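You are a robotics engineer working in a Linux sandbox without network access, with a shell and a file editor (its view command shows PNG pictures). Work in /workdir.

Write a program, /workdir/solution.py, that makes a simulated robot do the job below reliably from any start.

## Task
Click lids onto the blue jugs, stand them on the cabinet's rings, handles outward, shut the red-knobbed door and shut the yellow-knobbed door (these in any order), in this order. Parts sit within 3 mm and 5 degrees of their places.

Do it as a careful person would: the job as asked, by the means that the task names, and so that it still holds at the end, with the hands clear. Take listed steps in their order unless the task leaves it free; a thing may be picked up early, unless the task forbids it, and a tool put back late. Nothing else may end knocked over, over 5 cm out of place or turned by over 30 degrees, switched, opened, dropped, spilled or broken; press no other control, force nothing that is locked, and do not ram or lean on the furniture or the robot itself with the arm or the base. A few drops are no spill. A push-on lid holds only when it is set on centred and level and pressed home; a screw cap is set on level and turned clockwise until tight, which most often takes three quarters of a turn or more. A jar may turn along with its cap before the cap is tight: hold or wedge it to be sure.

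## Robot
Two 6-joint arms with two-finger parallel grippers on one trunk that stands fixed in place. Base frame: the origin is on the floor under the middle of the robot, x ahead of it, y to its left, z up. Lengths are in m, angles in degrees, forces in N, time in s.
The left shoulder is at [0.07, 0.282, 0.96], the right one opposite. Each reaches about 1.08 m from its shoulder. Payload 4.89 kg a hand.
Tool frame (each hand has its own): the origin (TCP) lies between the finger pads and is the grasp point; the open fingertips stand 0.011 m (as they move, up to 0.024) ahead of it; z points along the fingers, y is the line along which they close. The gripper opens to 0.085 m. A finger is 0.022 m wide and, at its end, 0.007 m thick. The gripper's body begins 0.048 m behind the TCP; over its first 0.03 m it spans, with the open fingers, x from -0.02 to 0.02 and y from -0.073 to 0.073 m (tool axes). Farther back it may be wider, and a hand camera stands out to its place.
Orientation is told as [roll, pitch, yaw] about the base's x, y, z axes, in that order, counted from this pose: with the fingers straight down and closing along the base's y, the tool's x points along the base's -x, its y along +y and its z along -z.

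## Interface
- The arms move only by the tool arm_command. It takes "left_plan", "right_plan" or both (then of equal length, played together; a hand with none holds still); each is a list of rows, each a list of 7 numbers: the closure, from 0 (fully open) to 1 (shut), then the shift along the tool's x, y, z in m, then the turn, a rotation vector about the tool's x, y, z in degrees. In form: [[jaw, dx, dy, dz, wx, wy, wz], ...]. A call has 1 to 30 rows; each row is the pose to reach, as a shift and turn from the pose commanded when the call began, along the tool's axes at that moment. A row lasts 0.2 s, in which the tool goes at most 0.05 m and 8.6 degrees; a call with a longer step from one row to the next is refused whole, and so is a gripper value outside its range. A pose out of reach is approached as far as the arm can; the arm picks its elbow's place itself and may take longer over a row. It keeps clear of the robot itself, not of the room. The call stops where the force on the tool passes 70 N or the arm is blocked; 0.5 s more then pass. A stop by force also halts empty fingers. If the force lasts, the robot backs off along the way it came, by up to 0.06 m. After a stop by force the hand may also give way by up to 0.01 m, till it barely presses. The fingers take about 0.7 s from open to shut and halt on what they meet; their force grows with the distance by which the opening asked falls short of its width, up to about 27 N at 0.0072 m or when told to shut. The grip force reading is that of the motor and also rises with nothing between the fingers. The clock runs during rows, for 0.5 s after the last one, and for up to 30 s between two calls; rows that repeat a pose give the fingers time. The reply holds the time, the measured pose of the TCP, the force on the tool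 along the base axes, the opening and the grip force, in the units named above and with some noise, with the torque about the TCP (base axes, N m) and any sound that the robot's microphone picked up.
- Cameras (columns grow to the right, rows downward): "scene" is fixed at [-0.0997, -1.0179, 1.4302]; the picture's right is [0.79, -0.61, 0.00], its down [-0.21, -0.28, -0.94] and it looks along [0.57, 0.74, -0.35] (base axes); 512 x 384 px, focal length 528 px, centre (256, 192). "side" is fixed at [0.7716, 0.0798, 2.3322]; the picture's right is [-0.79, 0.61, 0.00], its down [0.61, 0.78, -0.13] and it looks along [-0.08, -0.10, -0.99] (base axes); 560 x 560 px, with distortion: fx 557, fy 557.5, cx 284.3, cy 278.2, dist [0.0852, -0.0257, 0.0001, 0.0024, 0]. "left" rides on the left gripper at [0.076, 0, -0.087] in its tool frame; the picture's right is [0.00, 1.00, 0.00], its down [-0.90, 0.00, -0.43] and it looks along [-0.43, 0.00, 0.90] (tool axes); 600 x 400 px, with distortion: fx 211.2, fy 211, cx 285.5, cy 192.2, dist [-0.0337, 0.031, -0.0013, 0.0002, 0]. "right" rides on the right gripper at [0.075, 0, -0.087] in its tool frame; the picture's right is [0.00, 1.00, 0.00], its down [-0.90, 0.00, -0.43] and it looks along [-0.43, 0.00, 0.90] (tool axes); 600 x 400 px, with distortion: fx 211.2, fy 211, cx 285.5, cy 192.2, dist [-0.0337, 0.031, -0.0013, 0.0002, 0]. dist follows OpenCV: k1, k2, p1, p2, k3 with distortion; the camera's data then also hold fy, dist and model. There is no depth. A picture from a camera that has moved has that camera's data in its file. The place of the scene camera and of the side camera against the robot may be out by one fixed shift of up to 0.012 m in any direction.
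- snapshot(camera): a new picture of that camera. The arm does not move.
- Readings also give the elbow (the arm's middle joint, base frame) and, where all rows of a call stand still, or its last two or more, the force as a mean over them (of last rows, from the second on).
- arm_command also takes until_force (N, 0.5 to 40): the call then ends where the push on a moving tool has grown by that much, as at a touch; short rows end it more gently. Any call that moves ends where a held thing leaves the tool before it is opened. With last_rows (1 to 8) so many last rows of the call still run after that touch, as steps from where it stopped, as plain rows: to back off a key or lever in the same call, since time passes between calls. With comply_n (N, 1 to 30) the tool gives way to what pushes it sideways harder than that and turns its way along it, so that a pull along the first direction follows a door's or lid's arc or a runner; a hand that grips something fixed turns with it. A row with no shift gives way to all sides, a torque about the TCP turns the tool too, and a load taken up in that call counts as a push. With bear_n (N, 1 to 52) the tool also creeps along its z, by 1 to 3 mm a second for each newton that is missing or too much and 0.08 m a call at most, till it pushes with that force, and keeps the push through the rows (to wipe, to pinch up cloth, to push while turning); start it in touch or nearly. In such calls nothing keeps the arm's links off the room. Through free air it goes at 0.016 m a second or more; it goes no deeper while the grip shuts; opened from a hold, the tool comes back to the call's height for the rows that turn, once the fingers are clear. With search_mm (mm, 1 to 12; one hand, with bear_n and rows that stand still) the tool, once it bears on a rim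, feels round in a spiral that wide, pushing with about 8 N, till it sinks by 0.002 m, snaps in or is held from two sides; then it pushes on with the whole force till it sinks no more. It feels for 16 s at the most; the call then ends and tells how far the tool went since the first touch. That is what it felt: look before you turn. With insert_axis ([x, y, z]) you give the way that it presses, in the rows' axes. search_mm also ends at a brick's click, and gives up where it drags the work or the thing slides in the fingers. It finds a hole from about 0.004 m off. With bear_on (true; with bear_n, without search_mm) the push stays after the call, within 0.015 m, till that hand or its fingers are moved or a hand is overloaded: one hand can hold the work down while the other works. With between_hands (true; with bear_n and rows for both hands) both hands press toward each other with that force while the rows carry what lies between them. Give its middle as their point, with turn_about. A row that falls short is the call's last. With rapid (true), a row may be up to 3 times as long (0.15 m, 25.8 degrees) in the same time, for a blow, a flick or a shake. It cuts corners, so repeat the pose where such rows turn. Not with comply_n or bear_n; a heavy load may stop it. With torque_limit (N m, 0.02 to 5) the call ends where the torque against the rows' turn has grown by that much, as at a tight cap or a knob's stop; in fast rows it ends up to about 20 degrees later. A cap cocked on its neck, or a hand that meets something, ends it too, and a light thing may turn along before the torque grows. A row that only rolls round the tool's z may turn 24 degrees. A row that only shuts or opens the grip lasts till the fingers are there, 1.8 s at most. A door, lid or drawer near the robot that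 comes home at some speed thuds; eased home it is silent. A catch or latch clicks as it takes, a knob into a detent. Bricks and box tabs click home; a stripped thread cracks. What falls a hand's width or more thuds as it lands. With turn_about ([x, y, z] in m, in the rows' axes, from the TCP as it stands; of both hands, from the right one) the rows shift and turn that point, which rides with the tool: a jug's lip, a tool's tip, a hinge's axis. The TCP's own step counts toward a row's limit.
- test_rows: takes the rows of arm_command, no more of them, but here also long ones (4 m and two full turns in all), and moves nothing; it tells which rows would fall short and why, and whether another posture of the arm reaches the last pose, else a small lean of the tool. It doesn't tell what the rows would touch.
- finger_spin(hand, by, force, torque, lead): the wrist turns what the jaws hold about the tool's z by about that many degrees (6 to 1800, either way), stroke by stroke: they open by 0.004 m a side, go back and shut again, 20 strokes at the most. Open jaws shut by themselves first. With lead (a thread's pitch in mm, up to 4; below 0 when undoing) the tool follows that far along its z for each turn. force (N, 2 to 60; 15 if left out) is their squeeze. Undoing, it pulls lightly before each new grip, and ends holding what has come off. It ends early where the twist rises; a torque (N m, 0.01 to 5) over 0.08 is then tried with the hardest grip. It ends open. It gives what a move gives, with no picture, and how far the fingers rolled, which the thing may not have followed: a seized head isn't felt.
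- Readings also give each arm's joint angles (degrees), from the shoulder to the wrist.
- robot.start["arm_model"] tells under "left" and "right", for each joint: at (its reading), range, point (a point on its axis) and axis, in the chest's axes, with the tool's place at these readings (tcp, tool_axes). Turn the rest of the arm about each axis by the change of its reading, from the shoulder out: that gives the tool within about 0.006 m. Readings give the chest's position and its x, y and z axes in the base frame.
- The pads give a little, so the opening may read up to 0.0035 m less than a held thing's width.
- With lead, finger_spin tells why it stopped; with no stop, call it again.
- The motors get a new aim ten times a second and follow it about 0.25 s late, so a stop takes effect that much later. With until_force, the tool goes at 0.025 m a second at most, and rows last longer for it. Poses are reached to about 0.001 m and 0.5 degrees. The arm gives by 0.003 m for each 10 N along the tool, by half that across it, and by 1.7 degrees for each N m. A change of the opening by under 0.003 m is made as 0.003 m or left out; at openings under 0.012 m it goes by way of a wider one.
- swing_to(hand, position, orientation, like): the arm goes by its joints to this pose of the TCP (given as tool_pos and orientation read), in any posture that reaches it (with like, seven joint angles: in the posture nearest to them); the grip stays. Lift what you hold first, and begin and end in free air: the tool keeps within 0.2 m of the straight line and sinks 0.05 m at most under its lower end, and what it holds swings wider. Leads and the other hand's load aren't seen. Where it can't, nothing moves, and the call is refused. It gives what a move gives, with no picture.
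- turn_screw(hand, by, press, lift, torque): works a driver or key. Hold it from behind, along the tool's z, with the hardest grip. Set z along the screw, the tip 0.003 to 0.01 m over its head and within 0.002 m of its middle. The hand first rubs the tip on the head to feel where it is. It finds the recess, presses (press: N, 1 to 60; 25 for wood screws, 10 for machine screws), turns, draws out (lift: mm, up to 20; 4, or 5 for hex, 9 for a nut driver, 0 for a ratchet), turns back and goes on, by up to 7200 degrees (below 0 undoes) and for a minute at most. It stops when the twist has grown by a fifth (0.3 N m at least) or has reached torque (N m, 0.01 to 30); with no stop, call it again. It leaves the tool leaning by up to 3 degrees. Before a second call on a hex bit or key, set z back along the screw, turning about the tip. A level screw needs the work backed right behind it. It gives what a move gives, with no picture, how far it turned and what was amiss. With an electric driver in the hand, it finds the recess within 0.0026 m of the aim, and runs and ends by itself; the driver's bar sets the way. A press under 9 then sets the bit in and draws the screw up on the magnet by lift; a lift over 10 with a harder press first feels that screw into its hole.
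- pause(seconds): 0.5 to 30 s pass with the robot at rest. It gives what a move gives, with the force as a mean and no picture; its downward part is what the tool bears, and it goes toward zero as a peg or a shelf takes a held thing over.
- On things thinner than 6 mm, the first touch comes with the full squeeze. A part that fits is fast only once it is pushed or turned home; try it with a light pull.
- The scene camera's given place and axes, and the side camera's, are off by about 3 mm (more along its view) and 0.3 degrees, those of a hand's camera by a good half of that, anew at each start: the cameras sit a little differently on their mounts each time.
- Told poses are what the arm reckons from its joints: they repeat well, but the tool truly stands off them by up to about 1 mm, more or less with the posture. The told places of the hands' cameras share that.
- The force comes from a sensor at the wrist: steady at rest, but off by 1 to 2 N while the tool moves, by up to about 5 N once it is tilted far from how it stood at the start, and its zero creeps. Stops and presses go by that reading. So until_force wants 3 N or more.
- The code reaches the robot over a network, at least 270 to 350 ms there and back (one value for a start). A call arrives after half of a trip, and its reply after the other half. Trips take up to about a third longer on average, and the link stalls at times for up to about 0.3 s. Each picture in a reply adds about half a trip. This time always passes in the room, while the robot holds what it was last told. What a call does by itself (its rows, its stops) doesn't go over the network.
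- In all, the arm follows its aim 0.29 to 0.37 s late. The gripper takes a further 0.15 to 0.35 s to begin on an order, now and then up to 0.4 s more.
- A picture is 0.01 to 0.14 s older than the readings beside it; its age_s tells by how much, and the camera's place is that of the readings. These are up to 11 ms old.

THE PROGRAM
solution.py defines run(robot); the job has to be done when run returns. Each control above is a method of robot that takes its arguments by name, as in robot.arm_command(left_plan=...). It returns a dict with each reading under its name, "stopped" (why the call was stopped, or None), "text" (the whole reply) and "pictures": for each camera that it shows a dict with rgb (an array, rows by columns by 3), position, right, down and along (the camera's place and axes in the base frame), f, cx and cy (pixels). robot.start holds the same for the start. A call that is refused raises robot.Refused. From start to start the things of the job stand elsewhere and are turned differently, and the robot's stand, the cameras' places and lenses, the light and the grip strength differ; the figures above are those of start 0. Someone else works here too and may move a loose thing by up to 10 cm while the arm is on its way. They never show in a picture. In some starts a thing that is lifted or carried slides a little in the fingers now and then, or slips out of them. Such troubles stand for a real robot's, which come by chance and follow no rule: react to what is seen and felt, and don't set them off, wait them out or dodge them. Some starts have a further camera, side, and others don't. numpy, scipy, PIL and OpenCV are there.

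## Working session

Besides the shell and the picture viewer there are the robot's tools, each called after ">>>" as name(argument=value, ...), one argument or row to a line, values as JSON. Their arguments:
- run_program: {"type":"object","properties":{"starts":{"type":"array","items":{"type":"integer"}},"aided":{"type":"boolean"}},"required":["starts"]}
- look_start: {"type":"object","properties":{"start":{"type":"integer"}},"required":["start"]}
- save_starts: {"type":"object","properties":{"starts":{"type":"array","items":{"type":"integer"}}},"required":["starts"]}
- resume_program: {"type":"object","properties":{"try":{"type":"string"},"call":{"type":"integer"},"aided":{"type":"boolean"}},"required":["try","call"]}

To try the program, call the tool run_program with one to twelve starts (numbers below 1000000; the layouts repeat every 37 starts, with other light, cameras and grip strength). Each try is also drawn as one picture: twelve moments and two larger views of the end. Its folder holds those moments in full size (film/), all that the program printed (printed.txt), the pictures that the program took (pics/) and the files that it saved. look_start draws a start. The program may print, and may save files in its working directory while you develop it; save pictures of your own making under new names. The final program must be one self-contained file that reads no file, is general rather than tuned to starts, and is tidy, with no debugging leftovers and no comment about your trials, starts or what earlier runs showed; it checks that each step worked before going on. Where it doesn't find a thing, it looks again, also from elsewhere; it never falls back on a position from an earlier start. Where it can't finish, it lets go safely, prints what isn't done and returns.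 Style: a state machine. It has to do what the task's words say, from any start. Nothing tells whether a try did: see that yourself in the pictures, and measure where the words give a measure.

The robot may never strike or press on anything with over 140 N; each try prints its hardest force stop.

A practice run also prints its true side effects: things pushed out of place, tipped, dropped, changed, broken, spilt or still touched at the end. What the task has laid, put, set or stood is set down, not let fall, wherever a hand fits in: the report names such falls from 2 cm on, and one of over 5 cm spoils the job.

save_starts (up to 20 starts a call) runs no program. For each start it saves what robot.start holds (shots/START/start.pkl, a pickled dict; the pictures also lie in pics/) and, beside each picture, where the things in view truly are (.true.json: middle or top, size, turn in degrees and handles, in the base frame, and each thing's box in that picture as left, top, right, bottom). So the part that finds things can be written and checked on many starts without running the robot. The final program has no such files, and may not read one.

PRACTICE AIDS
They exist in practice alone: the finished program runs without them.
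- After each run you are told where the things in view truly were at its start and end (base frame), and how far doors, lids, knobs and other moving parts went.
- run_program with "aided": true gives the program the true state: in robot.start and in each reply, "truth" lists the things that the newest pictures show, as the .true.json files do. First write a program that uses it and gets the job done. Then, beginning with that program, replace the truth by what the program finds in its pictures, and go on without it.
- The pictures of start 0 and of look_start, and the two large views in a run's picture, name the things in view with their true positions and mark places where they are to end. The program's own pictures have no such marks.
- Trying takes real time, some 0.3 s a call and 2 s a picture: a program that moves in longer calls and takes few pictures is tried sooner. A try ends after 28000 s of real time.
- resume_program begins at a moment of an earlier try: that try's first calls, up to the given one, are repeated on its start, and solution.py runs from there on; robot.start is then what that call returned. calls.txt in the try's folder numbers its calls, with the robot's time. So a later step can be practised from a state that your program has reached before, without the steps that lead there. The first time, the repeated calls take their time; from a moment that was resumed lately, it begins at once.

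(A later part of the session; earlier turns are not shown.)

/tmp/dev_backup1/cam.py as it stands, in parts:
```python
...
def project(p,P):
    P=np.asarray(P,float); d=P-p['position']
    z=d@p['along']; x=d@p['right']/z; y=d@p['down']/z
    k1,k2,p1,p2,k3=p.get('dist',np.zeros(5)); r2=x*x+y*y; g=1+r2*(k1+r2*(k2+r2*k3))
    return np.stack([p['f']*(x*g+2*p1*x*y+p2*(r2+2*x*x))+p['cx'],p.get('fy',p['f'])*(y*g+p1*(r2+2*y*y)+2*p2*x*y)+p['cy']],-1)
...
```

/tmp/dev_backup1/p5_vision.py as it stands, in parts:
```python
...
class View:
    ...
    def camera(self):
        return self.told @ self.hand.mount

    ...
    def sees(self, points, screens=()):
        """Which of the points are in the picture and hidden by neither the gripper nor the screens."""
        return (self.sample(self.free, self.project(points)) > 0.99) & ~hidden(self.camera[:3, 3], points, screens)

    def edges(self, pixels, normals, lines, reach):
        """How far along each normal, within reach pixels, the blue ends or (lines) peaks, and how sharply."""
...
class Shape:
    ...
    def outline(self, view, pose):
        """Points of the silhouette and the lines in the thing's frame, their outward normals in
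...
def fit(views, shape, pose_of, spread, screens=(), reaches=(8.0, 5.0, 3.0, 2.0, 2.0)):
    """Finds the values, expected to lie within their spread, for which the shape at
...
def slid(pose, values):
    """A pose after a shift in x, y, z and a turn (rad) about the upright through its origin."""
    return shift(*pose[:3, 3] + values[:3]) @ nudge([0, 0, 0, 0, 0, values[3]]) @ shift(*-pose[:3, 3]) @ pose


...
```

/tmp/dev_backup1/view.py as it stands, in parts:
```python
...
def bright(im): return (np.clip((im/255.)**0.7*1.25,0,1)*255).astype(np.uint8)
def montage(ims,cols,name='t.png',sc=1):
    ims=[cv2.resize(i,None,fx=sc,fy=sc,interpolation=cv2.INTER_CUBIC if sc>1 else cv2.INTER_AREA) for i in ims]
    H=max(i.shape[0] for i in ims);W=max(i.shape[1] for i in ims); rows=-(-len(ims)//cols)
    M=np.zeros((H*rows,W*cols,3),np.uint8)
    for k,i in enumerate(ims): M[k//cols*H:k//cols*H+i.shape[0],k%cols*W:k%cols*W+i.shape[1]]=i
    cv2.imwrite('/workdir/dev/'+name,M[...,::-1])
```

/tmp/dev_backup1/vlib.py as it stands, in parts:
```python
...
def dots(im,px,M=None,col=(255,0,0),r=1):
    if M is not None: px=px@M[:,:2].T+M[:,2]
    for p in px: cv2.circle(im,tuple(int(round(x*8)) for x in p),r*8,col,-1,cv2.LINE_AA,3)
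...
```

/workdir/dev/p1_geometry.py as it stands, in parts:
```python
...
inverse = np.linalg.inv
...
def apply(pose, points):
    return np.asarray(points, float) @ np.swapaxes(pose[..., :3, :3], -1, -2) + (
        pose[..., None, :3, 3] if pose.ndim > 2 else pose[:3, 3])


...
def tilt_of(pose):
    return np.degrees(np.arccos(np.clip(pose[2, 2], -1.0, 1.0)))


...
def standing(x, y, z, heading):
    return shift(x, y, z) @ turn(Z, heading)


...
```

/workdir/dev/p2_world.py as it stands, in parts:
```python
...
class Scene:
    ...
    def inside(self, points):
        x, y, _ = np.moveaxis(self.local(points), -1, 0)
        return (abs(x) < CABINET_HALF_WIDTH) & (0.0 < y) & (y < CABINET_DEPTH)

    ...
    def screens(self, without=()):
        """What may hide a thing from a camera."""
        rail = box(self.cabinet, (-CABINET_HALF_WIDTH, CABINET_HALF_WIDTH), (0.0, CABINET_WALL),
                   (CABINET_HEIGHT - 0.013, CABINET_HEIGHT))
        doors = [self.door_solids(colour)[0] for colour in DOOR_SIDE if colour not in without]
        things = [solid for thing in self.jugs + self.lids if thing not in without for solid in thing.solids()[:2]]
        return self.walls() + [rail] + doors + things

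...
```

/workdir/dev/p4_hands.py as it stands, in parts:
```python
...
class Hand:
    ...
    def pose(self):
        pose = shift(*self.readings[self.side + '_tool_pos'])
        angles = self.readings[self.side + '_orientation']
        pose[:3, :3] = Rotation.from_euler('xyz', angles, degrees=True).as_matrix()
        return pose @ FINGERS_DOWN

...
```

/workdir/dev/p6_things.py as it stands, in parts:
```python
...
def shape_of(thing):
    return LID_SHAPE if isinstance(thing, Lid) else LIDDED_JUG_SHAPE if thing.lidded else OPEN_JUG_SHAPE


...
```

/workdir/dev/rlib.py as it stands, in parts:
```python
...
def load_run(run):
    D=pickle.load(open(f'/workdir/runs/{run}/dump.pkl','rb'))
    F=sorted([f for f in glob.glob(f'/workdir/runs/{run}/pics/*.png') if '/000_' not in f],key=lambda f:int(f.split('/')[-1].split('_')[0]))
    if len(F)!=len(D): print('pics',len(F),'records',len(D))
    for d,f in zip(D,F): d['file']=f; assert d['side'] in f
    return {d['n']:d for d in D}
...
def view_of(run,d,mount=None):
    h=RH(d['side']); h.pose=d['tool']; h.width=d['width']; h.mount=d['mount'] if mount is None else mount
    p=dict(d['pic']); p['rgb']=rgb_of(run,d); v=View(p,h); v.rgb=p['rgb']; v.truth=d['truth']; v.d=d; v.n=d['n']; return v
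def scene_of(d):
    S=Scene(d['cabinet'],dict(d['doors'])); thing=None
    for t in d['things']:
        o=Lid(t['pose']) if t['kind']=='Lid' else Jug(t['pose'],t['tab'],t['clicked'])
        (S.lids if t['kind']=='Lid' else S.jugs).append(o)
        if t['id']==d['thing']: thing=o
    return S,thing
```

```bash
cd /workdir/dev; cat devlog.py rlib.py pics.py lib.py truth.py dev.sh mk.sh; ls
```

```text
# ---- DEV LOGGING
import pickle, time, sys, traceback, copy
np.set_printoptions(precision=1, suppress=True, linewidth=200)
LOG = open('log.txt', 'w'); REC = []; CALLS = [0]; JOB = [None]; T0 = time.time()
def log(*a): print(*a, file=LOG, flush=True)
class Proxy:
    def __init__(s, robot): s.r = robot; s.start = robot.start; s.Refused = robot.Refused; s.truth = None; s.time = 0
    def arm_command(s, **k):
        rep = s.r.arm_command(**k); CALLS[0] += 1; s.time = rep['time']
        side = 'left' if 'left_plan' in k else 'right'
        h = [l for l in rep['text'].splitlines() if l.startswith('heard')]
        if rep['stopped'] or h: log('      #%d %s stop=%r F=%s w=%.4f %s' % (CALLS[0], side[0], rep['stopped'], np.array(rep[side + '_ft_force']), rep[side + '_gripper_width'], h))
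        return rep
    def snapshot(s, **k):
        rep = s.r.snapshot(**k); CALLS[0] += 1; s.truth = rep.get('truth'); s.pic = dict(rep['pictures'][k['camera']]); s.pic.pop('rgb'); return rep
def plain(t): return dict(kind=type(t).__name__, pose=t.pose.copy(), tab=getattr(t, 'tab', None), clicked=getattr(t, 'clicked', None), id=id(t))
_look = Hand.look
def look(hand):
    v = _look(hand); v.n = CALLS[0]; v.truth = hand.robot.truth; S = JOB[0].scene
    REC.append(dict(n=v.n, pic=hand.robot.pic, side=hand.side, tool=hand.pose, width=hand.width, mount=hand.mount.copy(), truth=v.truth, state=JOB[0].now,
                    cabinet=S.cabinet, doors=dict(S.doors), things=[plain(t) for t in S.jugs + S.lids], load=id(hand.load), thing=id(JOB[0].move.thing) if JOB[0].move else None,
                    kind=JOB[0].move.grasp.kind if JOB[0].move else None))
    pickle.dump(REC, open('dump.pkl', 'wb'))
    return v
Hand.look = look
def err(thing, T, pose=None):
    if not T: return ''
    pose = thing.pose if pose is None else pose
    isjug = isinstance(thing, Jug); c = apply(pose, [0.0185, 0, 0.0735] if isjug else [0, 0, 0.023])
    C = [t for t in T if t['name'] == ('small blue jug' if isjug else 'blue lid')]
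    if not C: return 'not in truth'
    t = min(C, key=lambda t: np.linalg.norm(t['centre'] - c))
    return 'err %s %s dyaw %.0f tilt %s/%.0f' % (((c - t['centre']) * 1000), ((apply(pose, [0.0805, 0, 0.093]) - t['handles'][0]) * 1000) if isjug else '',
        wrap(2 * (heading_of(pose[:3, 1]) - t['yaw'])) / 2, t['tilt'], tilt_of(pose))
_locate = Job.locate
def locate(s, thing, views):
    before = thing.pose; scr = s.scene.screens((thing,)); f = fit_resting(views, thing, scr); g = fit_resting(views[-1:], replace(thing, pose=f.pose), scr, reaches=(2.0,))
    log('    locate #%d %s n%d sup %.2f/%.2f cnt %d moved %s %.1fdeg' % (views[-1].n, type(thing).__name__, len(views), f.support, g.support, g.count, (f.pose - before)[:3, 3] * 1000, gap(f.pose, before)[1]), err(thing, views[-1].truth, f.pose))
    _locate(s, thing, views)
Job.locate = locate
_fit_held = fit_held
def fit_held(view, thing, screens):
    f = _fit_held(view, thing, screens)
    log('    held #%d %s sup %.2f cnt %d w %.4f moved %s %.1fdeg' % (view.n, type(thing).__name__, f.support, f.count, view.hand.width, (f.pose - thing.pose)[:3, 3] * 1000, gap(f.pose, thing.pose)[1]), err(thing, view.truth, f.pose))
    return f
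_ring = ring_as_seen
def ring_as_seen(view, scene, ring):
    r = _ring(view, scene, ring); log('    ring seen off', (inverse(ring) @ r)[:3, 3] * 1000); return r
_off = Job.off_ring
def off_ring(s, jug, ring, d, a):
    o = inverse(ring) @ jug.pose; r = _off(s, jug, ring, d, a); log('    off ring', o[:3, 3] * 1000, '%.1fdeg' % heading_of(o[:3, 0]), r); return r
Job.off_ring = off_ring
_lower = Job.lower
def lower(s, pose):
    r = _lower(s, pose); log('    lowered to %.1f' % (r * 1000)); return r
Job.lower = lower
_feel = Hand.feel
def feel(h, goal, force, step=0.005):
    r = _feel(h, goal, force, step)
    if r > 0.002: log('    feel left %.1f' % (r * 1000))
    return r
Hand.feel = feel
_stock = take_stock
def take_stock(views, scene, remembered):
    _stock(views, scene, remembered); T = [t for v in views for t in (v.truth or [])]
    log('  stock from %d views; doors %s cabinet %s %.1f' % (len(views), scene.doors, scene.cabinet[:3, 3] * 1000, heading_of(scene.cabinet[:3, 0])), [(t['pivot'], t['now']) for t in {t['name']: t for t in T if 'door' in t['name']}.values()])
    for t in scene.jugs + scene.lids: log('    ', type(t).__name__, scene.local(t.pose[:3, 3]) * 1000, 'kept' * (t in remembered), getattr(t, 'tab', ''), getattr(t, 'clicked', ''), err(t, T))
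def desc(S, m):
    t = m.target; l = S.local(t[:3, 3]); tool = m.thing.pose @ m.grasp.tool; f = S.local(m.thing.pose[:3, 3])
    return '%s %s %s %.0f>%.0f (%.2f,%.2f)>(%.2f,%.2f) %s c%.1f' % (m.hand.side, type(m.thing).__name__, m.grasp.kind, 180 - tilt_of(tool), 180 - tilt_of(t @ m.grasp.tool), f[0], f[1], l[0], l[1], 'lie' * int(tilt_of(t) > 30), m.cost)
def wrap_state(name):
    f = getattr(Job, name)
    def g(s):
        s.now = name; log('%s #%d t=%.0f real=%.0f' % (name.upper() if name == 'approach' else ' ' + name, CALLS[0], s.hands[0].robot.time, time.time() - T0), desc(s.scene, s.move) if name == 'approach' else '')
        if time.time() - T0 > CAP and name != 'finish': log('TIME CAP'); return s.finish
        try: return f(s)
        except Trouble as e: log('TROUBLE', name, e); raise
    g.__name__ = name; setattr(Job, name, g)
for _n in 'find_cabinet survey choose approach take carry set_down seat_lid press_lid shelve inspect shut_door recover finish'.split(): wrap_state(_n)
CAP = 1500; Job.MOST_TROUBLES = 5
def run(robot):
    JOB[0] = Job(Proxy(robot))
    try: JOB[0].run()
    except Exception: log('CRASH', traceback.format_exc()); raise
    log('END', dict(JOB[0].tries), 'real=%.0f' % (time.time() - T0))
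from vlib import *
import glob
class RH:
    def __init__(s,side): s.side=side
def load_run(run):
    D=pickle.load(open(f'/workdir/runs/{run}/dump.pkl','rb'))
    F=sorted([f for f in glob.glob(f'/workdir/runs/{run}/pics/*.png') if '/000_' not in f],key=lambda f:int(f.split('/')[-1].split('_')[0]))
    if len(F)!=len(D): print('pics',len(F),'records',len(D))
    for d,f in zip(D,F): d['file']=f; assert d['side'] in f
    return {d['n']:d for d in D}
def rgb_of(run,d):
    return cv2.imread(d['file'])[...,::-1].copy()
def view_of(run,d,mount=None):
    h=RH(d['side']); h.pose=d['tool']; h.width=d['width']; h.mount=d['mount'] if mount is None else mount
    p=dict(d['pic']); p['rgb']=rgb_of(run,d); v=View(p,h); v.rgb=p['rgb']; v.truth=d['truth']; v.d=d; v.n=d['n']; return v
def scene_of(d):
    S=Scene(d['cabinet'],dict(d['doors'])); thing=None
    for t in d['things']:
        o=Lid(t['pose']) if t['kind']=='Lid' else Jug(t['pose'],t['tab'],t['clicked'])
        (S.lids if t['kind']=='Lid' else S.jugs).append(o)
        if t['id']==d['thing']: thing=o
    return S,thing
from rlib import *
run=sys.argv[1]; D=load_run(run); ims=[]
for n in map(int,sys.argv[2].split(',')):
    d=D[n]; im=bright(rgb_of(run,d)).copy(); cv2.putText(im,f"{n} {d['state']}",(5,18),0,0.6,(255,255,0),1)
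    if len(sys.argv)>3:
        v=view_of(run,d); S,th=scene_of(d)
        for t in S.jugs+S.lids:
            if (inverse(v.camera)@t.pose)[2,3]>0.03:
                p,_,_=shape_of(t).outline(v,t.pose); w=apply(t.pose,p); dots(im,v.project(w)[v.sees(w,S.screens((t,)))][::2])
    ims.append(im)
montage(ims,3 if len(ims)>4 else 2)
import glob
exec(''.join(open(f).read() for f in sorted(glob.glob('/workdir/dev/p[0-9]_*.py')))+open('/workdir/dev/truth.py').read())
from common import *
def truth_jug(t):
    c=np.array(t['centre']); hp=np.array(t['handles'][0])
    if t['tilt']<30:
        h=t['yaw']-90; a=c-0.0185*turn(Z,h)[:3,0]
        return standing(a[0],a[1],round(c[2]-0.0735,4)-0.0005,h)
    best=None
    for side in LYING_WAYS:
        for h in t['yaw']-90+np.arange(-20,20,0.5):
            P=lying(0,0,0.71,h,side); cc=apply(P,[0.0185,0,0.0735]); hh=apply(P,[0.0805,0,0.093])
            e=np.linalg.norm(((hh-cc)-(hp-c)))+0.001*max(0,abs(wrap(h-(t['yaw']-90)))-15)
            if best is None or e<best[0]: best=(e,shift(*(c-cc)[:2])@P,side,h,cc[2],hh[2])
    return best[1]
def truth_scene(T):
    D={t['name']:t for t in T}
    r=np.array(D['red-knobbed door']['pivot']);y=np.array(D['yellow-knobbed door']['pivot'])
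    S=Scene(standing(*((r+y)/2),round(heading_of(y-r))))
    S.doors={'red':D['red-knobbed door']['now'],'yellow':D['yellow-knobbed door']['now']}
    S.jugs=[Jug(truth_jug(t)) for t in T if t['name']=='small blue jug']
    S.lids=[Lid(standing(*t['centre'][:2],t['centre'][2]-0.023,t['yaw']+90)) for t in T if t['name']=='blue lid']
    return S
#!/bin/bash
cd /workdir/dev; ./mk.sh p[1-7]_*.py devlog.py
#!/bin/bash
cd /workdir/dev; cat "$@" > /workdir/solution.py; python3 -m py_compile /workdir/solution.py
aided1.py
base.py
cam.py
collect.py
common.py
dev.sh
devlog.py
exp1.py
exp2.py
exp3.py
lib.py
m_scene.png
m_side.png
mk.sh
o1.txt
o2.txt
offplan.py
p1_geometry.py
p2_world.py
p3_plans.py
p4_hands.py
p5_vision.py
p6_things.py
p7_job.py
pics.py
q.py
q2.py
q3.py
rlib.py
show.py
t.png
truth.py
view.py
vlib.py
```

```bash
cd /workdir/dev; cat vlib.py common.py; head -150 /workdir/runs/010_start2/log.txt | cut -c1-220
```

```text
from lib import *
from view import *
import time
class FH:
    def __init__(s,side): s.side=side; s.mount=np.eye(4)
def views_of(run):
    D=pickle.load(open(f'/workdir/runs/{run}/dump.pkl','rb')); H={k:FH(k) for k in('left','right')}; V=[]
    for d in D:
        h=H[d['side']]; h.pose=d['tool']; h.width=d['width']; v=View(d['pic'],h); v.rgb=d['pic']['rgb']; v.tag=d['tag']; v.truth=d.get('truth'); v.d=d; V.append(v)
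    return V,H
def start_of(run): return int(run.split('start')[1])
R8=['008_start%d'%n for n in (0,3,8,16,21,28,32,35)]
def bluepic(v): return cv2.cvtColor(np.clip(128+v.blue*400,0,255).astype(np.uint8),cv2.COLOR_GRAY2RGB)
def crop(im,c,r,sc):
    M=np.float32([[sc,0,r*sc-c[0]*sc],[0,sc,r*sc-c[1]*sc]]); return cv2.warpAffine(im,M,(2*r*sc,2*r*sc),flags=cv2.INTER_CUBIC),M
def dots(im,px,M=None,col=(255,0,0),r=1):
    if M is not None: px=px@M[:,:2].T+M[:,2]
    for p in px: cv2.circle(im,tuple(int(round(x*8)) for x in p),r*8,col,-1,cv2.LINE_AA,3)
np.set_printoptions(precision=2,suppress=True,linewidth=200)
def calibrated(run):
    V,H=views_of(run); s,T=load(start_of(run)); S=truth_scene(T); S2=Scene(S.cabinet.copy(),dict(S.doors))
    calibrate([v for v in V if v.tag in('calib','first','survey')],S2,list(H.values()))
    return V,H,S,S2
def overlay(v,shape,pose,screens=(),r=None,sc=4,f=None,size=450):
    p,n,l=shape.outline(v,pose); seen=v.sees(apply(pose,p),screens); px=v.project(apply(pose,p))
    c=(px.min(0)+px.max(0))/2; r=int(np.ptp(px,axis=0).max()/2+8)
    im,M=crop((f or (lambda v:bright(v.rgb)))(v),c,r,6); k=size/im.shape[0]; im=cv2.resize(im,(size,size),interpolation=cv2.INTER_AREA); M=M*k
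    dots(im,px[seen],M); dots(im,px[~seen],M,(255,255,0)); return im
def compare(things,S):
    out=[]; T=S.jugs+S.lids; used=set()
    for t in things:
        m=min(T,key=lambda u:np.linalg.norm(u.middle-t.middle)+(type(u)!=type(t))); d=np.linalg.norm(m.middle-t.middle)*1000
        if d<30: used.add(m)
        out.append('%s%s %.2f d%.1f%s'%('FALSE ' if d>=30 else '','L' if isinstance(t,Lid) else ('J' if t.upright else 'lyJ')+'+'*t.lidded,getattr(t,'support',0),d,'' if isinstance(t,Lid) else ' a%.0f'%gap(m.pose,t.pose)[1]))
    return ' | '.join(out)+''.join(' MISSING %s%s'%(type(m).__name__,S.local(m.middle)) for m in T if m not in used)
import pickle, json, glob, os, numpy as np
def load(n):
    s=pickle.load(open(f'/workdir/shots/{n}/start.pkl','rb'))
    things={}
    for f in sorted(glob.glob(f'/workdir/shots/{n}/pics/*.true.json')):
        for t in json.load(open(f))['things']:
            things[(t['name'],tuple(t['centre']))]=t
    return s,list(things.values())
 find_cabinet #0 t=0 real=0 
 survey #8 t=18 real=15 
  stock from 14 views; doors {'red': 112.35143331968841, 'yellow': 110.7534909582993} cabinet [744.1  87.4 721.8] -45.2 [([0.614, 0.216, 0.722], 112.0), ([0.874, -0.043, 0.722], 112.0), ([1.483, -0.41, 0.727], 0.0)]
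     Jug [-344.8 -137.8    0. ]  None False err [-0.6  0.7 -0.7] [-1.   0.6 -0.2] dyaw 0 tilt 0/0
     Jug [-309.4   69.9    0. ]  None False err [-0.8 -0.2 -0.7] [-1.2  0.7 -0.2] dyaw 1 tilt 0/0
     Jug [405.  -65.9   0. ]  None False err [-1.9 -1.  -0.7] [-1.5 -1.  -0.2] dyaw -0 tilt 0/0
     Lid [-125.9 -162.     0. ]    err [-1.5  0.4 -0.2]  dyaw 1 tilt 0/0
     Lid [   0.3 -116.7    0. ]    err [-1.4 -0.1 -0.2]  dyaw -1 tilt 0/0
     Lid [ 125.5 -116.7    0. ]    err [-1.  -0.9 -0.2]  dyaw 1 tilt 0/0
 choose #39 t=89 real=82 
APPROACH #39 t=89 real=83 right Lid tab 0>0 (-0.13,-0.16)>(-0.34,-0.14)  c2.9
    locate #43 Lid n1 sup 0.96/0.96 cnt 100 moved [-0.3 -0.2  0. ] 0.0deg err [-1.8  0.2 -0.2]  dyaw 1 tilt 0/0
    locate #45 Lid n2 sup 0.89/0.83 cnt 115 moved [ 0.1 -0.1  0. ] 0.0deg err [-1.7  0.2 -0.2]  dyaw 1 tilt 0/0
 take #46 t=115 real=100 
    locate #48 Lid n1 sup 0.85/0.84 cnt 120 moved [0.  0.3 0. ] 0.0deg err [-1.7  0.5 -0.2]  dyaw 1 tilt 0/0
    held #51 Lid sup 0.85 cnt 113 w 0.0120 moved [-0.5  0.6  1.6] 0.4deg err [-1.4 -0.3  1.1]  dyaw 0 tilt 0/0
 carry #51 t=122 real=107 
    held #54 Lid sup 0.77 cnt 114 w 0.0120 moved [ 0.3  0.3 -4. ] 0.9deg err [-0.5 -1.1  1. ]  dyaw -0 tilt 1/1
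 seat_lid #54 t=132 real=119 
    held #55 Lid sup 0.75 cnt 114 w 0.0120 moved [-0.  -0.   0.1] 0.4deg err [-0.6 -1.1  1.2]  dyaw -1 tilt 1/1
    locate #57 Jug n1 sup 0.87/0.87 cnt 94 moved [ 0.4 -0.9  0. ] 0.0deg err [-0.2 -0.2 -0.7] [-0.6 -0.3 -0.2] dyaw -1 tilt 0/0
    held #59 Lid sup 0.73 cnt 115 w 0.0120 moved [-0.   0.2 -0.4] 0.3deg err [-0.6 -1.4  0.9]  dyaw 0 tilt 2/0
    locate #59 Jug n2 sup 0.54/0.80 cnt 37 moved [-0.2  0.   0. ] 0.3deg err [-0.4 -0.2 -0.7] [-0.4 -0.5 -0.2] dyaw -1 tilt 0/0
      #61 r touch F=[0.  0.2 0.9] w=0.0120 []
    feel left 6.8
 press_lid #61 t=145 real=132 
      #66 r stop=None F=[-1.9 -1.8 20.5] w=0.0120 ['heard: snap']
    locate #70 Jug n1 sup 0.87/0.87 cnt 145 moved [ 0.1 -0.8  0. ] 0.5deg err [-0.4 -1.  -0.7] [-0.9 -1.  -0.2] dyaw -0 tilt 0/0
 choose #70 t=159 real=149 
APPROACH #70 t=159 real=150 right Lid tab 15>15 (0.00,-0.12)>(-0.31,0.07)  c2.3
    locate #73 Lid n1 sup 0.95/0.95 cnt 103 moved [-0.2 -0.4  0. ] 0.0deg err [-1.6 -0.6 -0.2]  dyaw -1 tilt 0/0
    locate #75 Lid n2 sup 0.92/0.91 cnt 120 moved [-0.   0.2  0. ] 0.0deg err [-1.7 -0.4 -0.2]  dyaw -1 tilt 0/0
 take #76 t=172 real=161 
    locate #78 Lid n1 sup 0.84/0.84 cnt 126 moved [0.3 0.4 0. ] 0.0deg err [-1.4  0.  -0.2]  dyaw -1 tilt 0/0
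    held #81 Lid sup 0.94 cnt 122 w 0.0120 moved [-0.7  0.5  1.1] 0.6deg err [-0.8 -0.5  0.1]  dyaw 1 tilt 0/0
 carry #81 t=180 real=167 
    held #85 Lid sup 0.85 cnt 122 w 0.0120 moved [ 0.4  0.3 -0.3] 0.8deg err [-0.7  0.3  0.5]  dyaw 2 tilt 0/0
 seat_lid #85 t=192 real=182 
    held #86 Lid sup 0.86 cnt 122 w 0.0120 moved [ 0.1  0.1 -0.1] 0.2deg err [-0.6  0.4  0.4]  dyaw 2 tilt 0/0
    locate #88 Jug n1 sup 0.77/0.78 cnt 144 moved [0.1 0.  0. ] 0.7deg err [-0.6 -0.3 -0.7] [-0.6 -0.1 -0.2] dyaw 0 tilt 0/0
    held #90 Lid sup 0.85 cnt 122 w 0.0120 moved [-0.1  0.3  0.4] 0.7deg err [-0.1  0.3  0.2]  dyaw 2 tilt 0/0
    locate #90 Jug n2 sup 0.72/0.75 cnt 78 moved [-0.4 -0.   0. ] 1.5deg err [-0.7 -0.8 -0.7] [ 0.1 -1.9 -0.2] dyaw -1 tilt 0/0
      #94 r touch F=[-0.2  0.2  1.8] w=0.0120 []
    feel left 23.7
 seat_lid #95 t=209 real=201 
    held #96 Lid sup 0.83 cnt 122 w 0.0120 moved [ 0.1 -0.3 -0.2] 0.4deg err [-0.7  0.2  0.5]  dyaw 1 tilt 0/0
    locate #98 Jug n1 sup 0.81/0.79 cnt 145 moved [0.4 0.1 0. ] 1.3deg err [-0.5 -0.3 -0.7] [-0.4 -0.2 -0.2] dyaw 0 tilt 0/0
    held #100 Lid sup 0.82 cnt 123 w 0.0120 moved [0.2 0.2 0.2] 0.6deg err [-0.7  0.1  0.9]  dyaw 1 tilt 0/0
    locate #100 Jug n2 sup 0.73/0.75 cnt 79 moved [-0.3 -0.   0. ] 1.6deg err [-0.5 -0.7 -0.7] [ 0.4 -2.1 -0.2] dyaw -1 tilt 0/0
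      #104 r touch F=[-0.1  0.4  2. ] w=0.0120 []
    feel left 23.5
 seat_lid #105 t=225 real=221 
    held #106 Lid sup 0.85 cnt 122 w 0.0120 moved [-0.2  0.1 -0.4] 0.4deg err [-0.7  0.1  0.4]  dyaw 2 tilt 0/0
    locate #108 Jug n1 sup 0.78/0.79 cnt 106 moved [-0.4  0.9  0. ] 0.2deg err [-0.9  0.1 -0.7] [ 0.1 -1.5 -0.2] dyaw -2 tilt 0/0
    held #110 Lid sup 0.84 cnt 122 w 0.0120 moved [ 0.1 -0.2  0.4] 0.1deg err [-0.6 -0.4  0.5]  dyaw 2 tilt 0/0
    locate #110 Jug n2 sup 0.60/0.77 cnt 79 moved [ 0.2 -0.7  0. ] 0.9deg err [-0.6 -0.9 -0.7] [ 0.9 -3.3 -0.2] dyaw -2 tilt 0/0
      #114 r touch F=[ 0.  -0.1  2.2] w=0.0120 []
    feel left 5.7
 press_lid #114 t=242 real=237 
      #120 r stop=None F=[-1.7 -2.  22.8] w=0.0120 ['heard: snap']
    locate #124 Jug n1 sup 0.87/0.89 cnt 154 moved [-0.1 -0.1  0. ] 2.2deg err [-1.  -0.4 -0.7] [-0.7 -0.7 -0.2] dyaw -0 tilt 0/0
 choose #124 t=256 real=259 
APPROACH #124 t=256 real=261 right Lid tab 15>15 (0.13,-0.12)>(0.40,-0.07)  c1.4
    locate #127 Lid n1 sup 0.94/0.94 cnt 100 moved [1.7 1.6 0. ] 0.0deg err [ 0.7  0.7 -0.2]  dyaw 1 tilt 0/0
    locate #130 Lid n2 sup 0.90/0.86 cnt 119 moved [ 0. -0.  0.] 0.0deg err [ 0.7  0.7 -0.2]  dyaw 1 tilt 0/0
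 take #131 t=275 real=273 
    locate #133 Lid n1 sup 0.82/0.81 cnt 127 moved [ 0.3 -0.4  0. ] 0.0deg err [ 1.   0.4 -0.2]  dyaw 1 tilt 0/0
    held #136 Lid sup 0.91 cnt 126 w 0.0120 moved [ 0.9 -0.1  1. ] 0.8deg err [0.8 0.7 1.6]  dyaw 1 tilt 0/0
 carry #136 t=283 real=283 
    held #140 Lid sup 0.56 cnt 124 w 0.0120 moved [ 0.5 -0.1 -0.3] 0.2deg err [0.1 0.4 0.7]  dyaw 1 tilt 0/0
 seat_lid #140 t=295 real=300 
    held #141 Lid sup 0.56 cnt 125 w 0.0120 moved [0.1 0.  0. ] 0.2deg err [0.1 0.4 0.7]  dyaw 1 tilt 0/1
    locate #143 Jug n1 sup 0.78/0.78 cnt 164 moved [0.3 1.5 0. ] 0.0deg err [-1.6  0.5 -0.7] [-1.2  0.5 -0.2] dyaw -0 tilt 0/0
    held #145 Lid sup 0.65 cnt 125 w 0.0120 moved [ 0.2  0.4 -7.4] 0.8deg err [-0.   1.8 -0.7]  dyaw 2 tilt 1/0
    locate #145 Jug n2 sup 0.60/0.53 cnt 175 moved [0.1 0.1 0. ] 0.2deg err [-1.5  0.6 -0.7] [-0.9  0.5 -0.2] dyaw -0 tilt 0/0
      #149 r touch F=[0.3 0.7 1.7] w=0.0120 []
    feel left 5.1
 press_lid #149 t=312 real=320 
      #155 r stop=None F=[-1.2  0.7 21. ] w=0.0120 ['heard: snap']
    locate #159 Jug n1 sup 0.66/0.66 cnt 223 moved [-0.6 -0.5  0. ] 1.0deg err [-0.8 -0.  -0.7] [-0.3 -0.6 -0.2] dyaw 1 tilt 0/0
 choose #159 t=327 real=339 
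APPROACH #159 t=327 real=367 left Jug handle 10>10 (-0.31,0.07)>(-0.11,-0.08)  c4.1
    locate #164 Jug n1 sup 0.85/0.85 cnt 172 moved [-0.2  0.1  0. ] 0.1deg err [-1.2 -0.2 -0.7] [-1.  -0.4 -0.2] dyaw -0 tilt 0/0
    locate #166 Jug n2 sup 0.73/0.87 cnt 241 moved [0.7 0.9 0. ] 0.0deg err [-0.5  0.7 -0.7] [-0.2  0.4 -0.2] dyaw -0 tilt 0/0
 take #167 t=374 real=396 
    locate #169 Jug n1 sup 0.75/0.75 cnt 164 moved [ 0.1 -0.2  0. ] 0.0deg err [-0.3  0.5 -0.7] [-0.1  0.3 -0.2] dyaw -0 tilt 0/0
    held #172 Jug sup 0.92 cnt 110 w 0.0224 moved [-2.8 -1.2  0.9] 1.4deg err [-1.1 -0.5  0.2] [-1.2  0.  -0.7] dyaw -1 tilt 0/1
 carry #172 t=381 real=402 
    held #177 Jug sup 0.91 cnt 118 w 0.0224 moved [ 0.7 -9.7 -3.8] 4.3deg err [ 0.5  0.3 -0.2] [-0.4  0.2 -0. ] dyaw 0 tilt 5/4
 set_down #177 t=402 real=430 
      #179 l touch F=[ 0.1 -0.2 -0.9] w=0.0224 []
    feel left 7.3
    lowered to 0.7
    locate #182 Jug n1 sup 0.90/0.89 cnt 240 moved [ 0.5 -0.7  0. ] 0.4deg err [ 0.7 -0.4 -0.7] [ 0.2 -0.4 -0.2] dyaw -1 tilt 0/0
 choose #182 t=411 real=438 
APPROACH #182 t=411 real=438 right Jug shelve 65>65 (-0.11,-0.09)>(0.00,0.09)  c2.0
    locate #188 Jug n1 sup 0.92/0.91 cnt 209 moved [-0.9 -1.2  0. ] 0.0deg err [-0.2 -1.6 -0.7] [-0.7 -1.6 -0.2] dyaw -1 tilt 0/0
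    locate #191 Jug n2 sup 0.81/0.77 cnt 161 moved [-0.   0.1  0. ] 0.0deg err [-0.2 -1.5 -0.7] [-0.7 -1.5 -0.2] dyaw -1 tilt 0/0
 take #192 t=437 real=453 
    locate #194 Jug n1 sup 0.68/0.69 cnt 141 moved [0.2 0.8 0. ] 1.7deg err [ 0.5 -0.6 -0.7] [ 1.8 -0.1 -0.2] dyaw 1 tilt 0/0
    held #197 Jug sup 0.65 cnt 151 w 0.0232 moved [-0.1  1.   1. ] 0.8deg err [ 0.3 -0.2  1.2] [0.6 0.  0.8] dyaw 1 tilt 0/0
 carry #197 t=445 real=460 
    held #199 Jug sup 0.61 cnt 149 w 0.0232 moved [-1.3 -0.1 -0.7] 0.4deg err [-1.2 -0.3  1. ] [-0.1 -1.2  0.4] dyaw 1 tilt 0/0
 shelve #199 t=449 real=464 
    held #204 Jug sup 0.75 cnt 151 w 0.0232 moved [ 0.2 -0.7 -0.2] 0.6deg err [-0.9 -0.2  0.9] [ 0.5 -2.2 -0.4] dyaw 2 tilt 1/0
    ring seen off [-0.8 -0.1  0.1]
      #206 r touch F=[-1.1 -0.6  5.8] w=0.0232 []
    feel left 7.9
    lowered to 1.0
    held #207 Jug sup 0.68 cnt 150 w 0.0232 moved [0.3 0.8 0.8] 0.4deg err [-0.5 -0.2  0.7] [ 1.1 -1.6  1. ] dyaw 1 tilt 0/0
    off ring [-1.2 -0.1  1.8] -0.6deg False
    locate #210 Jug n1 sup 0.51/0.51 cnt 163 moved [-7.2 -5.2  0. ] 1.4deg err [-7.3 -5.4 -1.1] [-4.7 -7.8 -0.6] dyaw 3 tilt 0/0
    off ring [ 7.5 -1.5  0. ] 0.8deg True
 choose #210 t=472 real=488 
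APPROACH #210 t=472 real=488 right Jug shelve 65>65 (-0.00,0.09)>(0.00,0.09)  c1.5
    locate #212 Jug n1 sup 0.51/0.51 cnt 154 moved [-0.8 -0.7  0. ] 1.0deg err [-7.9 -6.3 -1.1] [-4.5 -9.4 -0.6] dyaw 4 tilt 0/0
    locate #214 Jug n2 sup 0.51/0.52 cnt 157 moved [0.5 0.3 0. ] 0.6deg err [-7.5 -5.9 -1.1] [-4.6 -8.5 -0.6] dyaw 3 tilt 0/0
 take #215 t=479 real=492 
    locate #217 Jug n1 sup 0.48/0.46 cnt 141 moved [ 3.8 -1.2  0. ] 0.3deg err [-3.6 -7.2 -1.1] [ -0.4 -10.   -0.6] dyaw 3 tilt 0/0
    held #221 Jug sup 0.69 cnt 150 w 0.0228 moved [12.1 11.4 -2.1] 3.4deg err [ 1.   2.4 -3.5] [ 2.3  0.  -7.6] dyaw 2 tilt 0/3
 carry #221 t=492 real=504 
    held #223 Jug sup 0.67 cnt 149 w 0.0228 moved [-0.3 -0.5  0.3] 0.1deg err [ 0.9  1.8 -3.8] [ 1.7 -0.7 -7.2] dyaw 2 tilt 4/0
 shelve #223 t=494 real=507 
    held #228 Jug sup 0.71 cnt 150 w 0.0228 moved [ 0.1 -0.1  0.2] 0.1deg err [ 0.7  1.7 -3.1] [ 1.5 -0.7 -7.4] dyaw 2 tilt 4/0
    ring seen off [-0.6 -0.1  0.1]
      #230 r touch F=[-0.7 -0.6  4.5] w=0.0228 []
    feel left 6.3
    lowered to -1.1
    held #231 Jug sup 0.64 cnt 151 w 0.0228 moved [-3.3 -1.9 -2.6] 2.7deg err [ 0.2  0.8 -6.1] [ 1.1 -0.3 -5.5] dyaw 2 tilt 3/3
    off ring [ 4.9  0.4 -3.8] 0.2deg True
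    held #233 Jug sup 0.71 cnt 146 w 0.0228 moved [1.4 1.1 5.1] 1.4deg err [ 1.3  0.9 -0.6] [ 4.7 -0.3 -0.4] dyaw 3 tilt 0/0
    ring seen off [-0.9 -0.1  0.2]
      #235 r touch F=[-1.1  0.   6.1] w=0.0228 []
    feel left 6.6
    lowered to 0.1
    held #236 Jug sup 0.65 cnt 149 w 0.0228 moved [-1.2 -1.3 -4.4] 0.1deg err [ 0.3  0.7 -5.4] [ 2.6 -1.4 -5.2] dyaw 3 tilt 0/0
    off ring [ 1.1 -1.4 -4.3] 0.4deg True
    held #238 Jug sup 0.77 cnt 146 w 0.0228 moved [-0.4 -0.5  5.9] 0.7deg err [-0.4 -0.4  0.5] [ 1.  -2.8  0.4] dyaw 2 tilt 0/1
    ring seen off [-0.8 -0.1  0.1]
      #240 r touch F=[-0.5 -0.5  5.3] w=0.0228 []
    feel left 7.9
    lowered to 1.4
    held #241 Jug sup 0.77 cnt 145 w 0.0228 moved [-0.5  0.6  0.5] 0.3deg err [-1.  -0.2  0.6] [ 0.6 -1.7  0.8] dyaw 2 tilt 0/0
    off ring [-1.1 -0.2  1.8] -0.4deg False
    locate #244 Jug n1 sup 0.53/0.53 cnt 157 moved [-7.3 -6.1  0. ] 0.0deg err [-6.8 -5.1 -1.1] [-5.2 -7.5 -0.6] dyaw 3 tilt 0/0
    off ring [ 8.4 -1.   0. ] -0.5deg True
 choose #244 t=534 real=549 
APPROACH #244 t=534 real=549 right Jug shelve 65>65 (-0.00,0.09)>(0.00,0.09)  c1.5
    locate #246 Jug n1 sup 0.51/0.51 cnt 153 moved [0.2 0.3 0. ] 0.0deg err [-6.6 -4.9 -1.1] [-5.  -7.2 -0.6] dyaw 3 tilt 0/0
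    locate #248 Jug n2 sup 0.52/0.53 cnt 157 moved [0.1 0.  0. ] 1.1deg err [-6.7 -4.6 -1.1] [-5.9 -6.1 -0.6] dyaw 2 tilt 0/0
```

```bash
cd /workdir/dev; cat > q.py <<'E'
from rlib import *
run=sys.argv[1]; D=load_run(run); ims=[]
for n in map(int,sys.argv[2].split(',')):
    d=D[n]; v=view_of(run,d); S,th=scene_of(d)
    im=cv2.resize(bright(v.rgb)[20:320,130:440],None,fx=3,fy=3,interpolation=cv2.INTER_CUBIC); M=np.float32([[3,0,-130*3+1],[0,3,-20*3+1]])
    for t in S.jugs+S.lids:
        if (inverse(v.camera)@t.pose)[2,3]>0.03:
            p,_,_=shape_of(t).outline(v,t.pose); w=apply(t.pose,p); dots(im,v.project(w)[v.sees(w,S.screens((t,)))][::2],M)
    ims.append(im)
montage(ims,2)
E
python3 q.py 010_start2 88,90; cat view.py
```

```text
import pickle,sys,cv2,numpy as np
def bright(im): return (np.clip((im/255.)**0.7*1.25,0,1)*255).astype(np.uint8)
def montage(ims,cols,name='t.png',sc=1):
    ims=[cv2.resize(i,None,fx=sc,fy=sc,interpolation=cv2.INTER_CUBIC if sc>1 else cv2.INTER_AREA) for i in ims]
    H=max(i.shape[0] for i in ims);W=max(i.shape[1] for i in ims); rows=-(-len(ims)//cols)
    M=np.zeros((H*rows,W*cols,3),np.uint8)
    for k,i in enumerate(ims): M[k//cols*H:k//cols*H+i.shape[0],k%cols*W:k%cols*W+i.shape[1]]=i
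    cv2.imwrite('/workdir/dev/'+name,M[...,::-1])
```

View /workdir/dev/t.png

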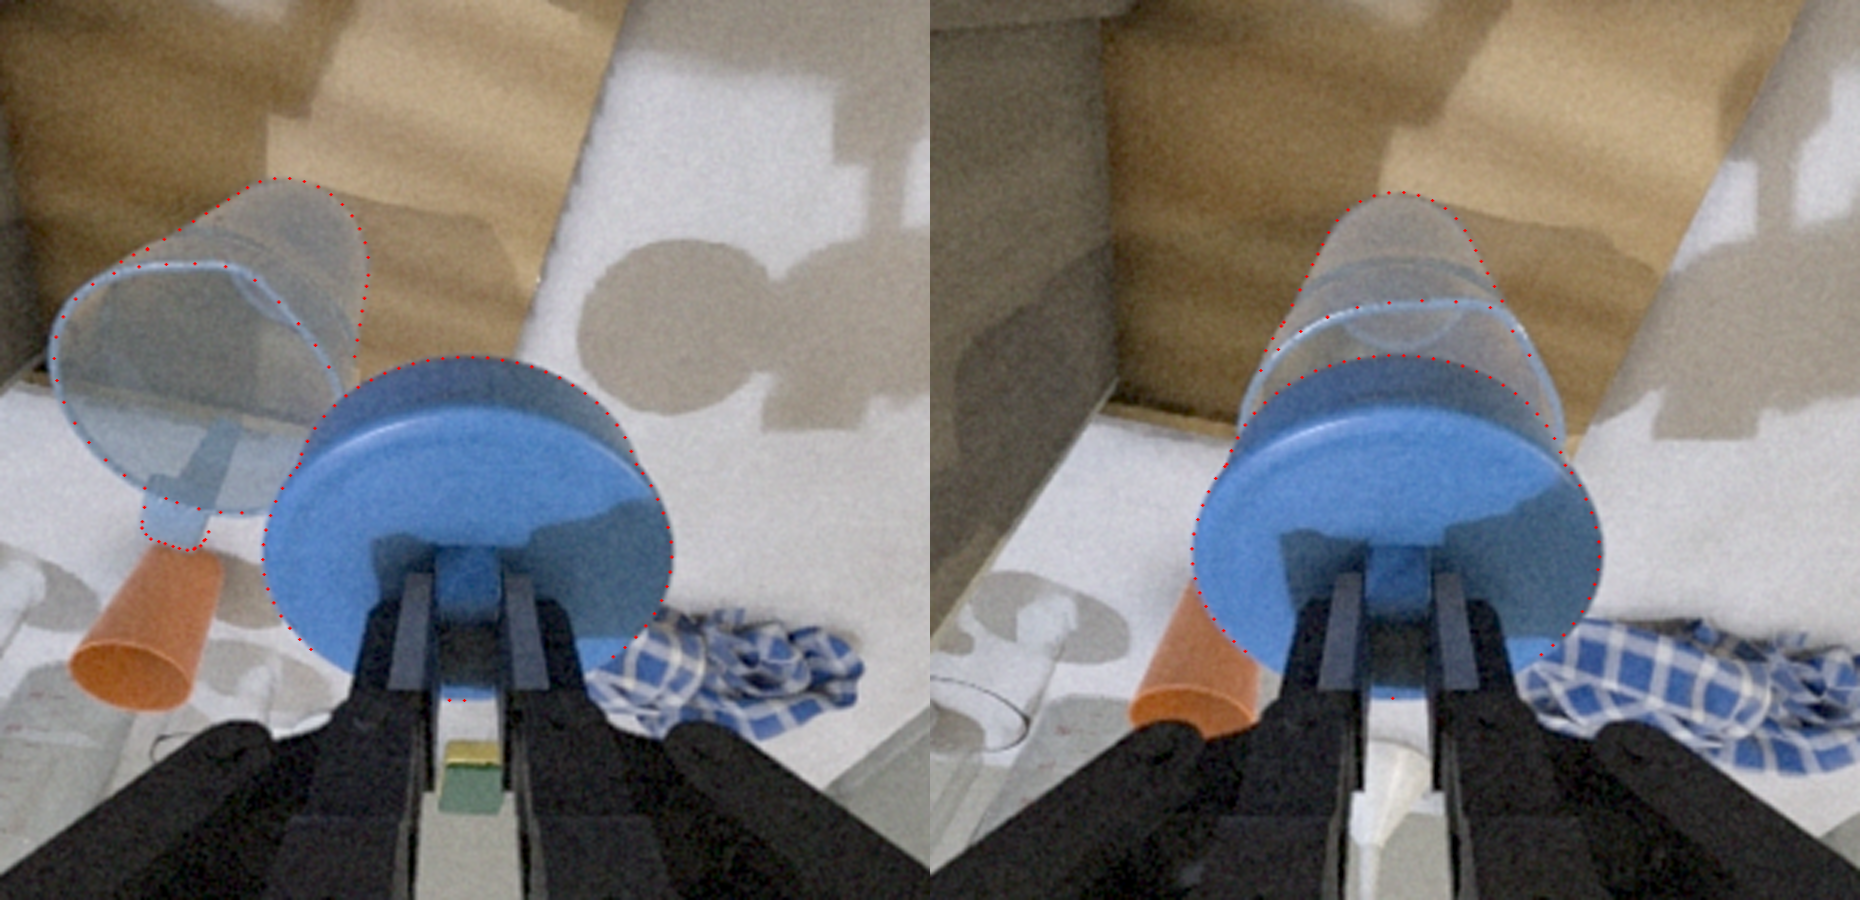

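```bash
cd /workdir/dev; cat > q2.py <<'E'
from rlib import *
# residuals by model location, thing anchored at true height, x/y/yaw free
rows={'lid':[],'line':[],'jug':[]}
for run in ('009_start2','009_start13','010_start2','010_start13'):
    D=load_run(run)
    for n,d in D.items():
        if n>420 or d['state'] in('find_cabinet','survey') or not d['truth']: continue
        v=view_of(run,d); S,th=scene_of(d)
        for t in S.jugs+S.lids:
            dist=np.linalg.norm(t.middle-v.camera[:3,3])
            if dist>0.3 or tilt_of(t.pose)>4 or S.inside(t.middle): continue
            isjug=isinstance(t,Jug); c=apply(t.pose,[0.0185,0,0.0735] if isjug else [0,0,0.023])
            C=[u for u in d['truth'] if u['name']==('small blue jug' if isjug else 'blue lid')]
            if not C: continue
            u=min(C,key=lambda u:np.linalg.norm(u['centre']-c))
            if np.linalg.norm(u['centre']-c)>0.012 or u['tilt']>1: continue
            P=standing(*t.pose[:2,3],u['centre'][2]-(0.074 if isjug else 0.023),u['yaw']-90)
            scr=S.screens((t,))
            f=fit([v],shape_of(t),lambda x,_:slid(P,x),(0.003,0.003,1e-5,1e-5),scr,(4.,3.,2.,2.))
            if f.support<0.6 or f.count<70: continue
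            p,nm,ln=shape_of(t).outline(v,f.pose); w=apply(f.pose,p); s=v.sees(w,scr); p,nm,ln,w=p[s],nm[s],ln[s],w[s]
            off,st=v.edges(v.project(w),nm,ln,2.0); depth=apply(inverse(v.camera),w)[:,2]
            for q,o,k,l,z,m in zip(p,off,st,ln,depth,nm):
                if k>0.05: rows['line' if l else 'jug' if isjug else 'lid'].append((*q,o,o*z/211*1000,z,int(id(t)==0 or d['load']==d['thing']),m[1],isjug and t.lidded))
pickle.dump(rows,open('/tmp/rows.pkl','wb'))
for k,R in rows.items():
    R=np.array(R); print(k,len(R))
    r=np.hypot(R[:,0],R[:,1]); az=abs(np.degrees(np.arctan2(R[:,1],R[:,0])))
    if k=='line':
        for a in range(0,180,10):
            m=(az>=a)&(az<a+10); print(' az',a,m.sum(),'px %.2f mm %.2f sd %.2f'%(np.median(R[m,3]),np.median(R[m,4]),R[m,4].std()))
    else:
        for lo,hi in ((-1,.001),(.001,.019),(.019,.022),(.022,.026),(.026,.06),(.06,.11),(.11,.125),(.125,.145),(.145,.1475),(.1475,.2)):
          for zl,zh in ((0,.11),(.11,.16),(.16,.22),(.22,.4)):
            m=(R[:,2]>=lo)&(R[:,2]<hi)&(r<0.051)&(R[:,5]>zl)&(R[:,5]<zh)
            if m.sum()>30: print(' h',lo,hi,'depth',zl,m.sum(),'px %.2f mm %.2f sd %.2f'%(np.median(R[m,3]),np.median(R[m,4]),R[m,4].std()))
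E
python3 q2.py
```

```text
lid 22497
 h -1 0.001 depth 0 45 px 0.04 mm 0.02 sd 0.19
 h -1 0.001 depth 0.11 3023 px -0.05 mm -0.04 sd 0.38
 h -1 0.001 depth 0.16 2428 px -0.02 mm -0.02 sd 0.73
 h -1 0.001 depth 0.22 800 px 0.22 mm 0.27 sd 0.61
 h 0.001 0.019 depth 0.11 133 px 0.46 mm 0.32 sd 0.56
 h 0.001 0.019 depth 0.16 88 px 0.14 mm 0.11 sd 0.79
 h 0.019 0.022 depth 0.11 1072 px 0.20 mm 0.12 sd 0.33
 h 0.019 0.022 depth 0.16 1126 px 0.81 mm 0.72 sd 0.38
 h 0.019 0.022 depth 0.22 1417 px 0.08 mm 0.10 sd 0.23
 h 0.022 0.026 depth 0.11 3249 px 0.53 mm 0.35 sd 0.42
 h 0.022 0.026 depth 0.16 5149 px 0.39 mm 0.37 sd 0.35
 h 0.022 0.026 depth 0.22 3950 px 0.34 mm 0.43 sd 0.31
line 996
 az 0 3 px 1.00 mm 0.92 sd 0.03
 az 10 18 px 0.24 mm 0.20 sd 0.58
 az 20 43 px 0.14 mm 0.11 sd 0.44
 az 30 26 px 0.30 mm 0.22 sd 0.41
 az 40 65 px 0.09 mm 0.07 sd 0.33
 az 50 52 px -0.03 mm -0.02 sd 0.32
 az 60 49 px 0.29 mm 0.24 sd 0.32
 az 70 42 px -0.14 mm -0.09 sd 0.35
 az 80 54 px 0.06 mm 0.05 sd 0.43
 az 90 54 px -0.04 mm -0.03 sd 0.45
 az 100 100 px -0.16 mm -0.10 sd 0.57
 az 110 49 px -0.08 mm -0.05 sd 0.45
 az 120 52 px -0.18 mm -0.13 sd 0.63
 az 130 70 px 0.05 mm 0.03 sd 0.68
 az 140 96 px 0.12 mm 0.08 sd 0.68
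 az 150 58 px -0.24 mm -0.19 sd 0.71
 az 160 75 px -0.10 mm -0.09 sd 0.69
 az 170 72 px 0.37 mm 0.29 sd 0.67
jug 8776
 h -1 0.001 depth 0.11 90 px -0.05 mm -0.03 sd 0.16
 h -1 0.001 depth 0.16 372 px -0.10 mm -0.08 sd 0.23
 h -1 0.001 depth 0.22 367 px 0.36 mm 0.44 sd 0.64
 h 0.001 0.019 depth 0.16 114 px -0.21 mm -0.18 sd 0.76
 h 0.001 0.019 depth 0.22 757 px 0.54 mm 0.71 sd 0.81
 h 0.022 0.026 depth 0.22 45 px 0.28 mm 0.35 sd 0.80
 h 0.026 0.06 depth 0.16 107 px 0.49 mm 0.43 sd 0.73
 h 0.026 0.06 depth 0.22 257 px 0.35 mm 0.41 sd 0.91
 h 0.06 0.11 depth 0.16 545 px 0.33 mm 0.29 sd 0.56
 h 0.06 0.11 depth 0.22 253 px 0.16 mm 0.18 sd 0.69
 h 0.11 0.125 depth 0.16 187 px 1.20 mm 1.06 sd 0.64
 h 0.11 0.125 depth 0.22 33 px 0.56 mm 0.64 sd 0.50
 h 0.125 0.145 depth 0.16 493 px 0.05 mm 0.05 sd 0.79
 h 0.125 0.145 depth 0.22 34 px -0.01 mm -0.01 sd 0.58
 h 0.145 0.1475 depth 0 39 px -0.23 mm -0.11 sd 0.35
 h 0.145 0.1475 depth 0.11 236 px 0.50 mm 0.36 sd 0.38
 h 0.145 0.1475 depth 0.16 466 px 0.20 mm 0.18 sd 0.51
 h 0.1475 0.2 depth 0 133 px 0.58 mm 0.22 sd 0.31
 h 0.1475 0.2 depth 0.11 427 px 0.59 mm 0.38 sd 0.40
 h 0.1475 0.2 depth 0.16 679 px 0.18 mm 0.18 sd 0.45
 h 0.1475 0.2 depth 0.22 238 px 0.17 mm 0.18 sd 0.45
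```

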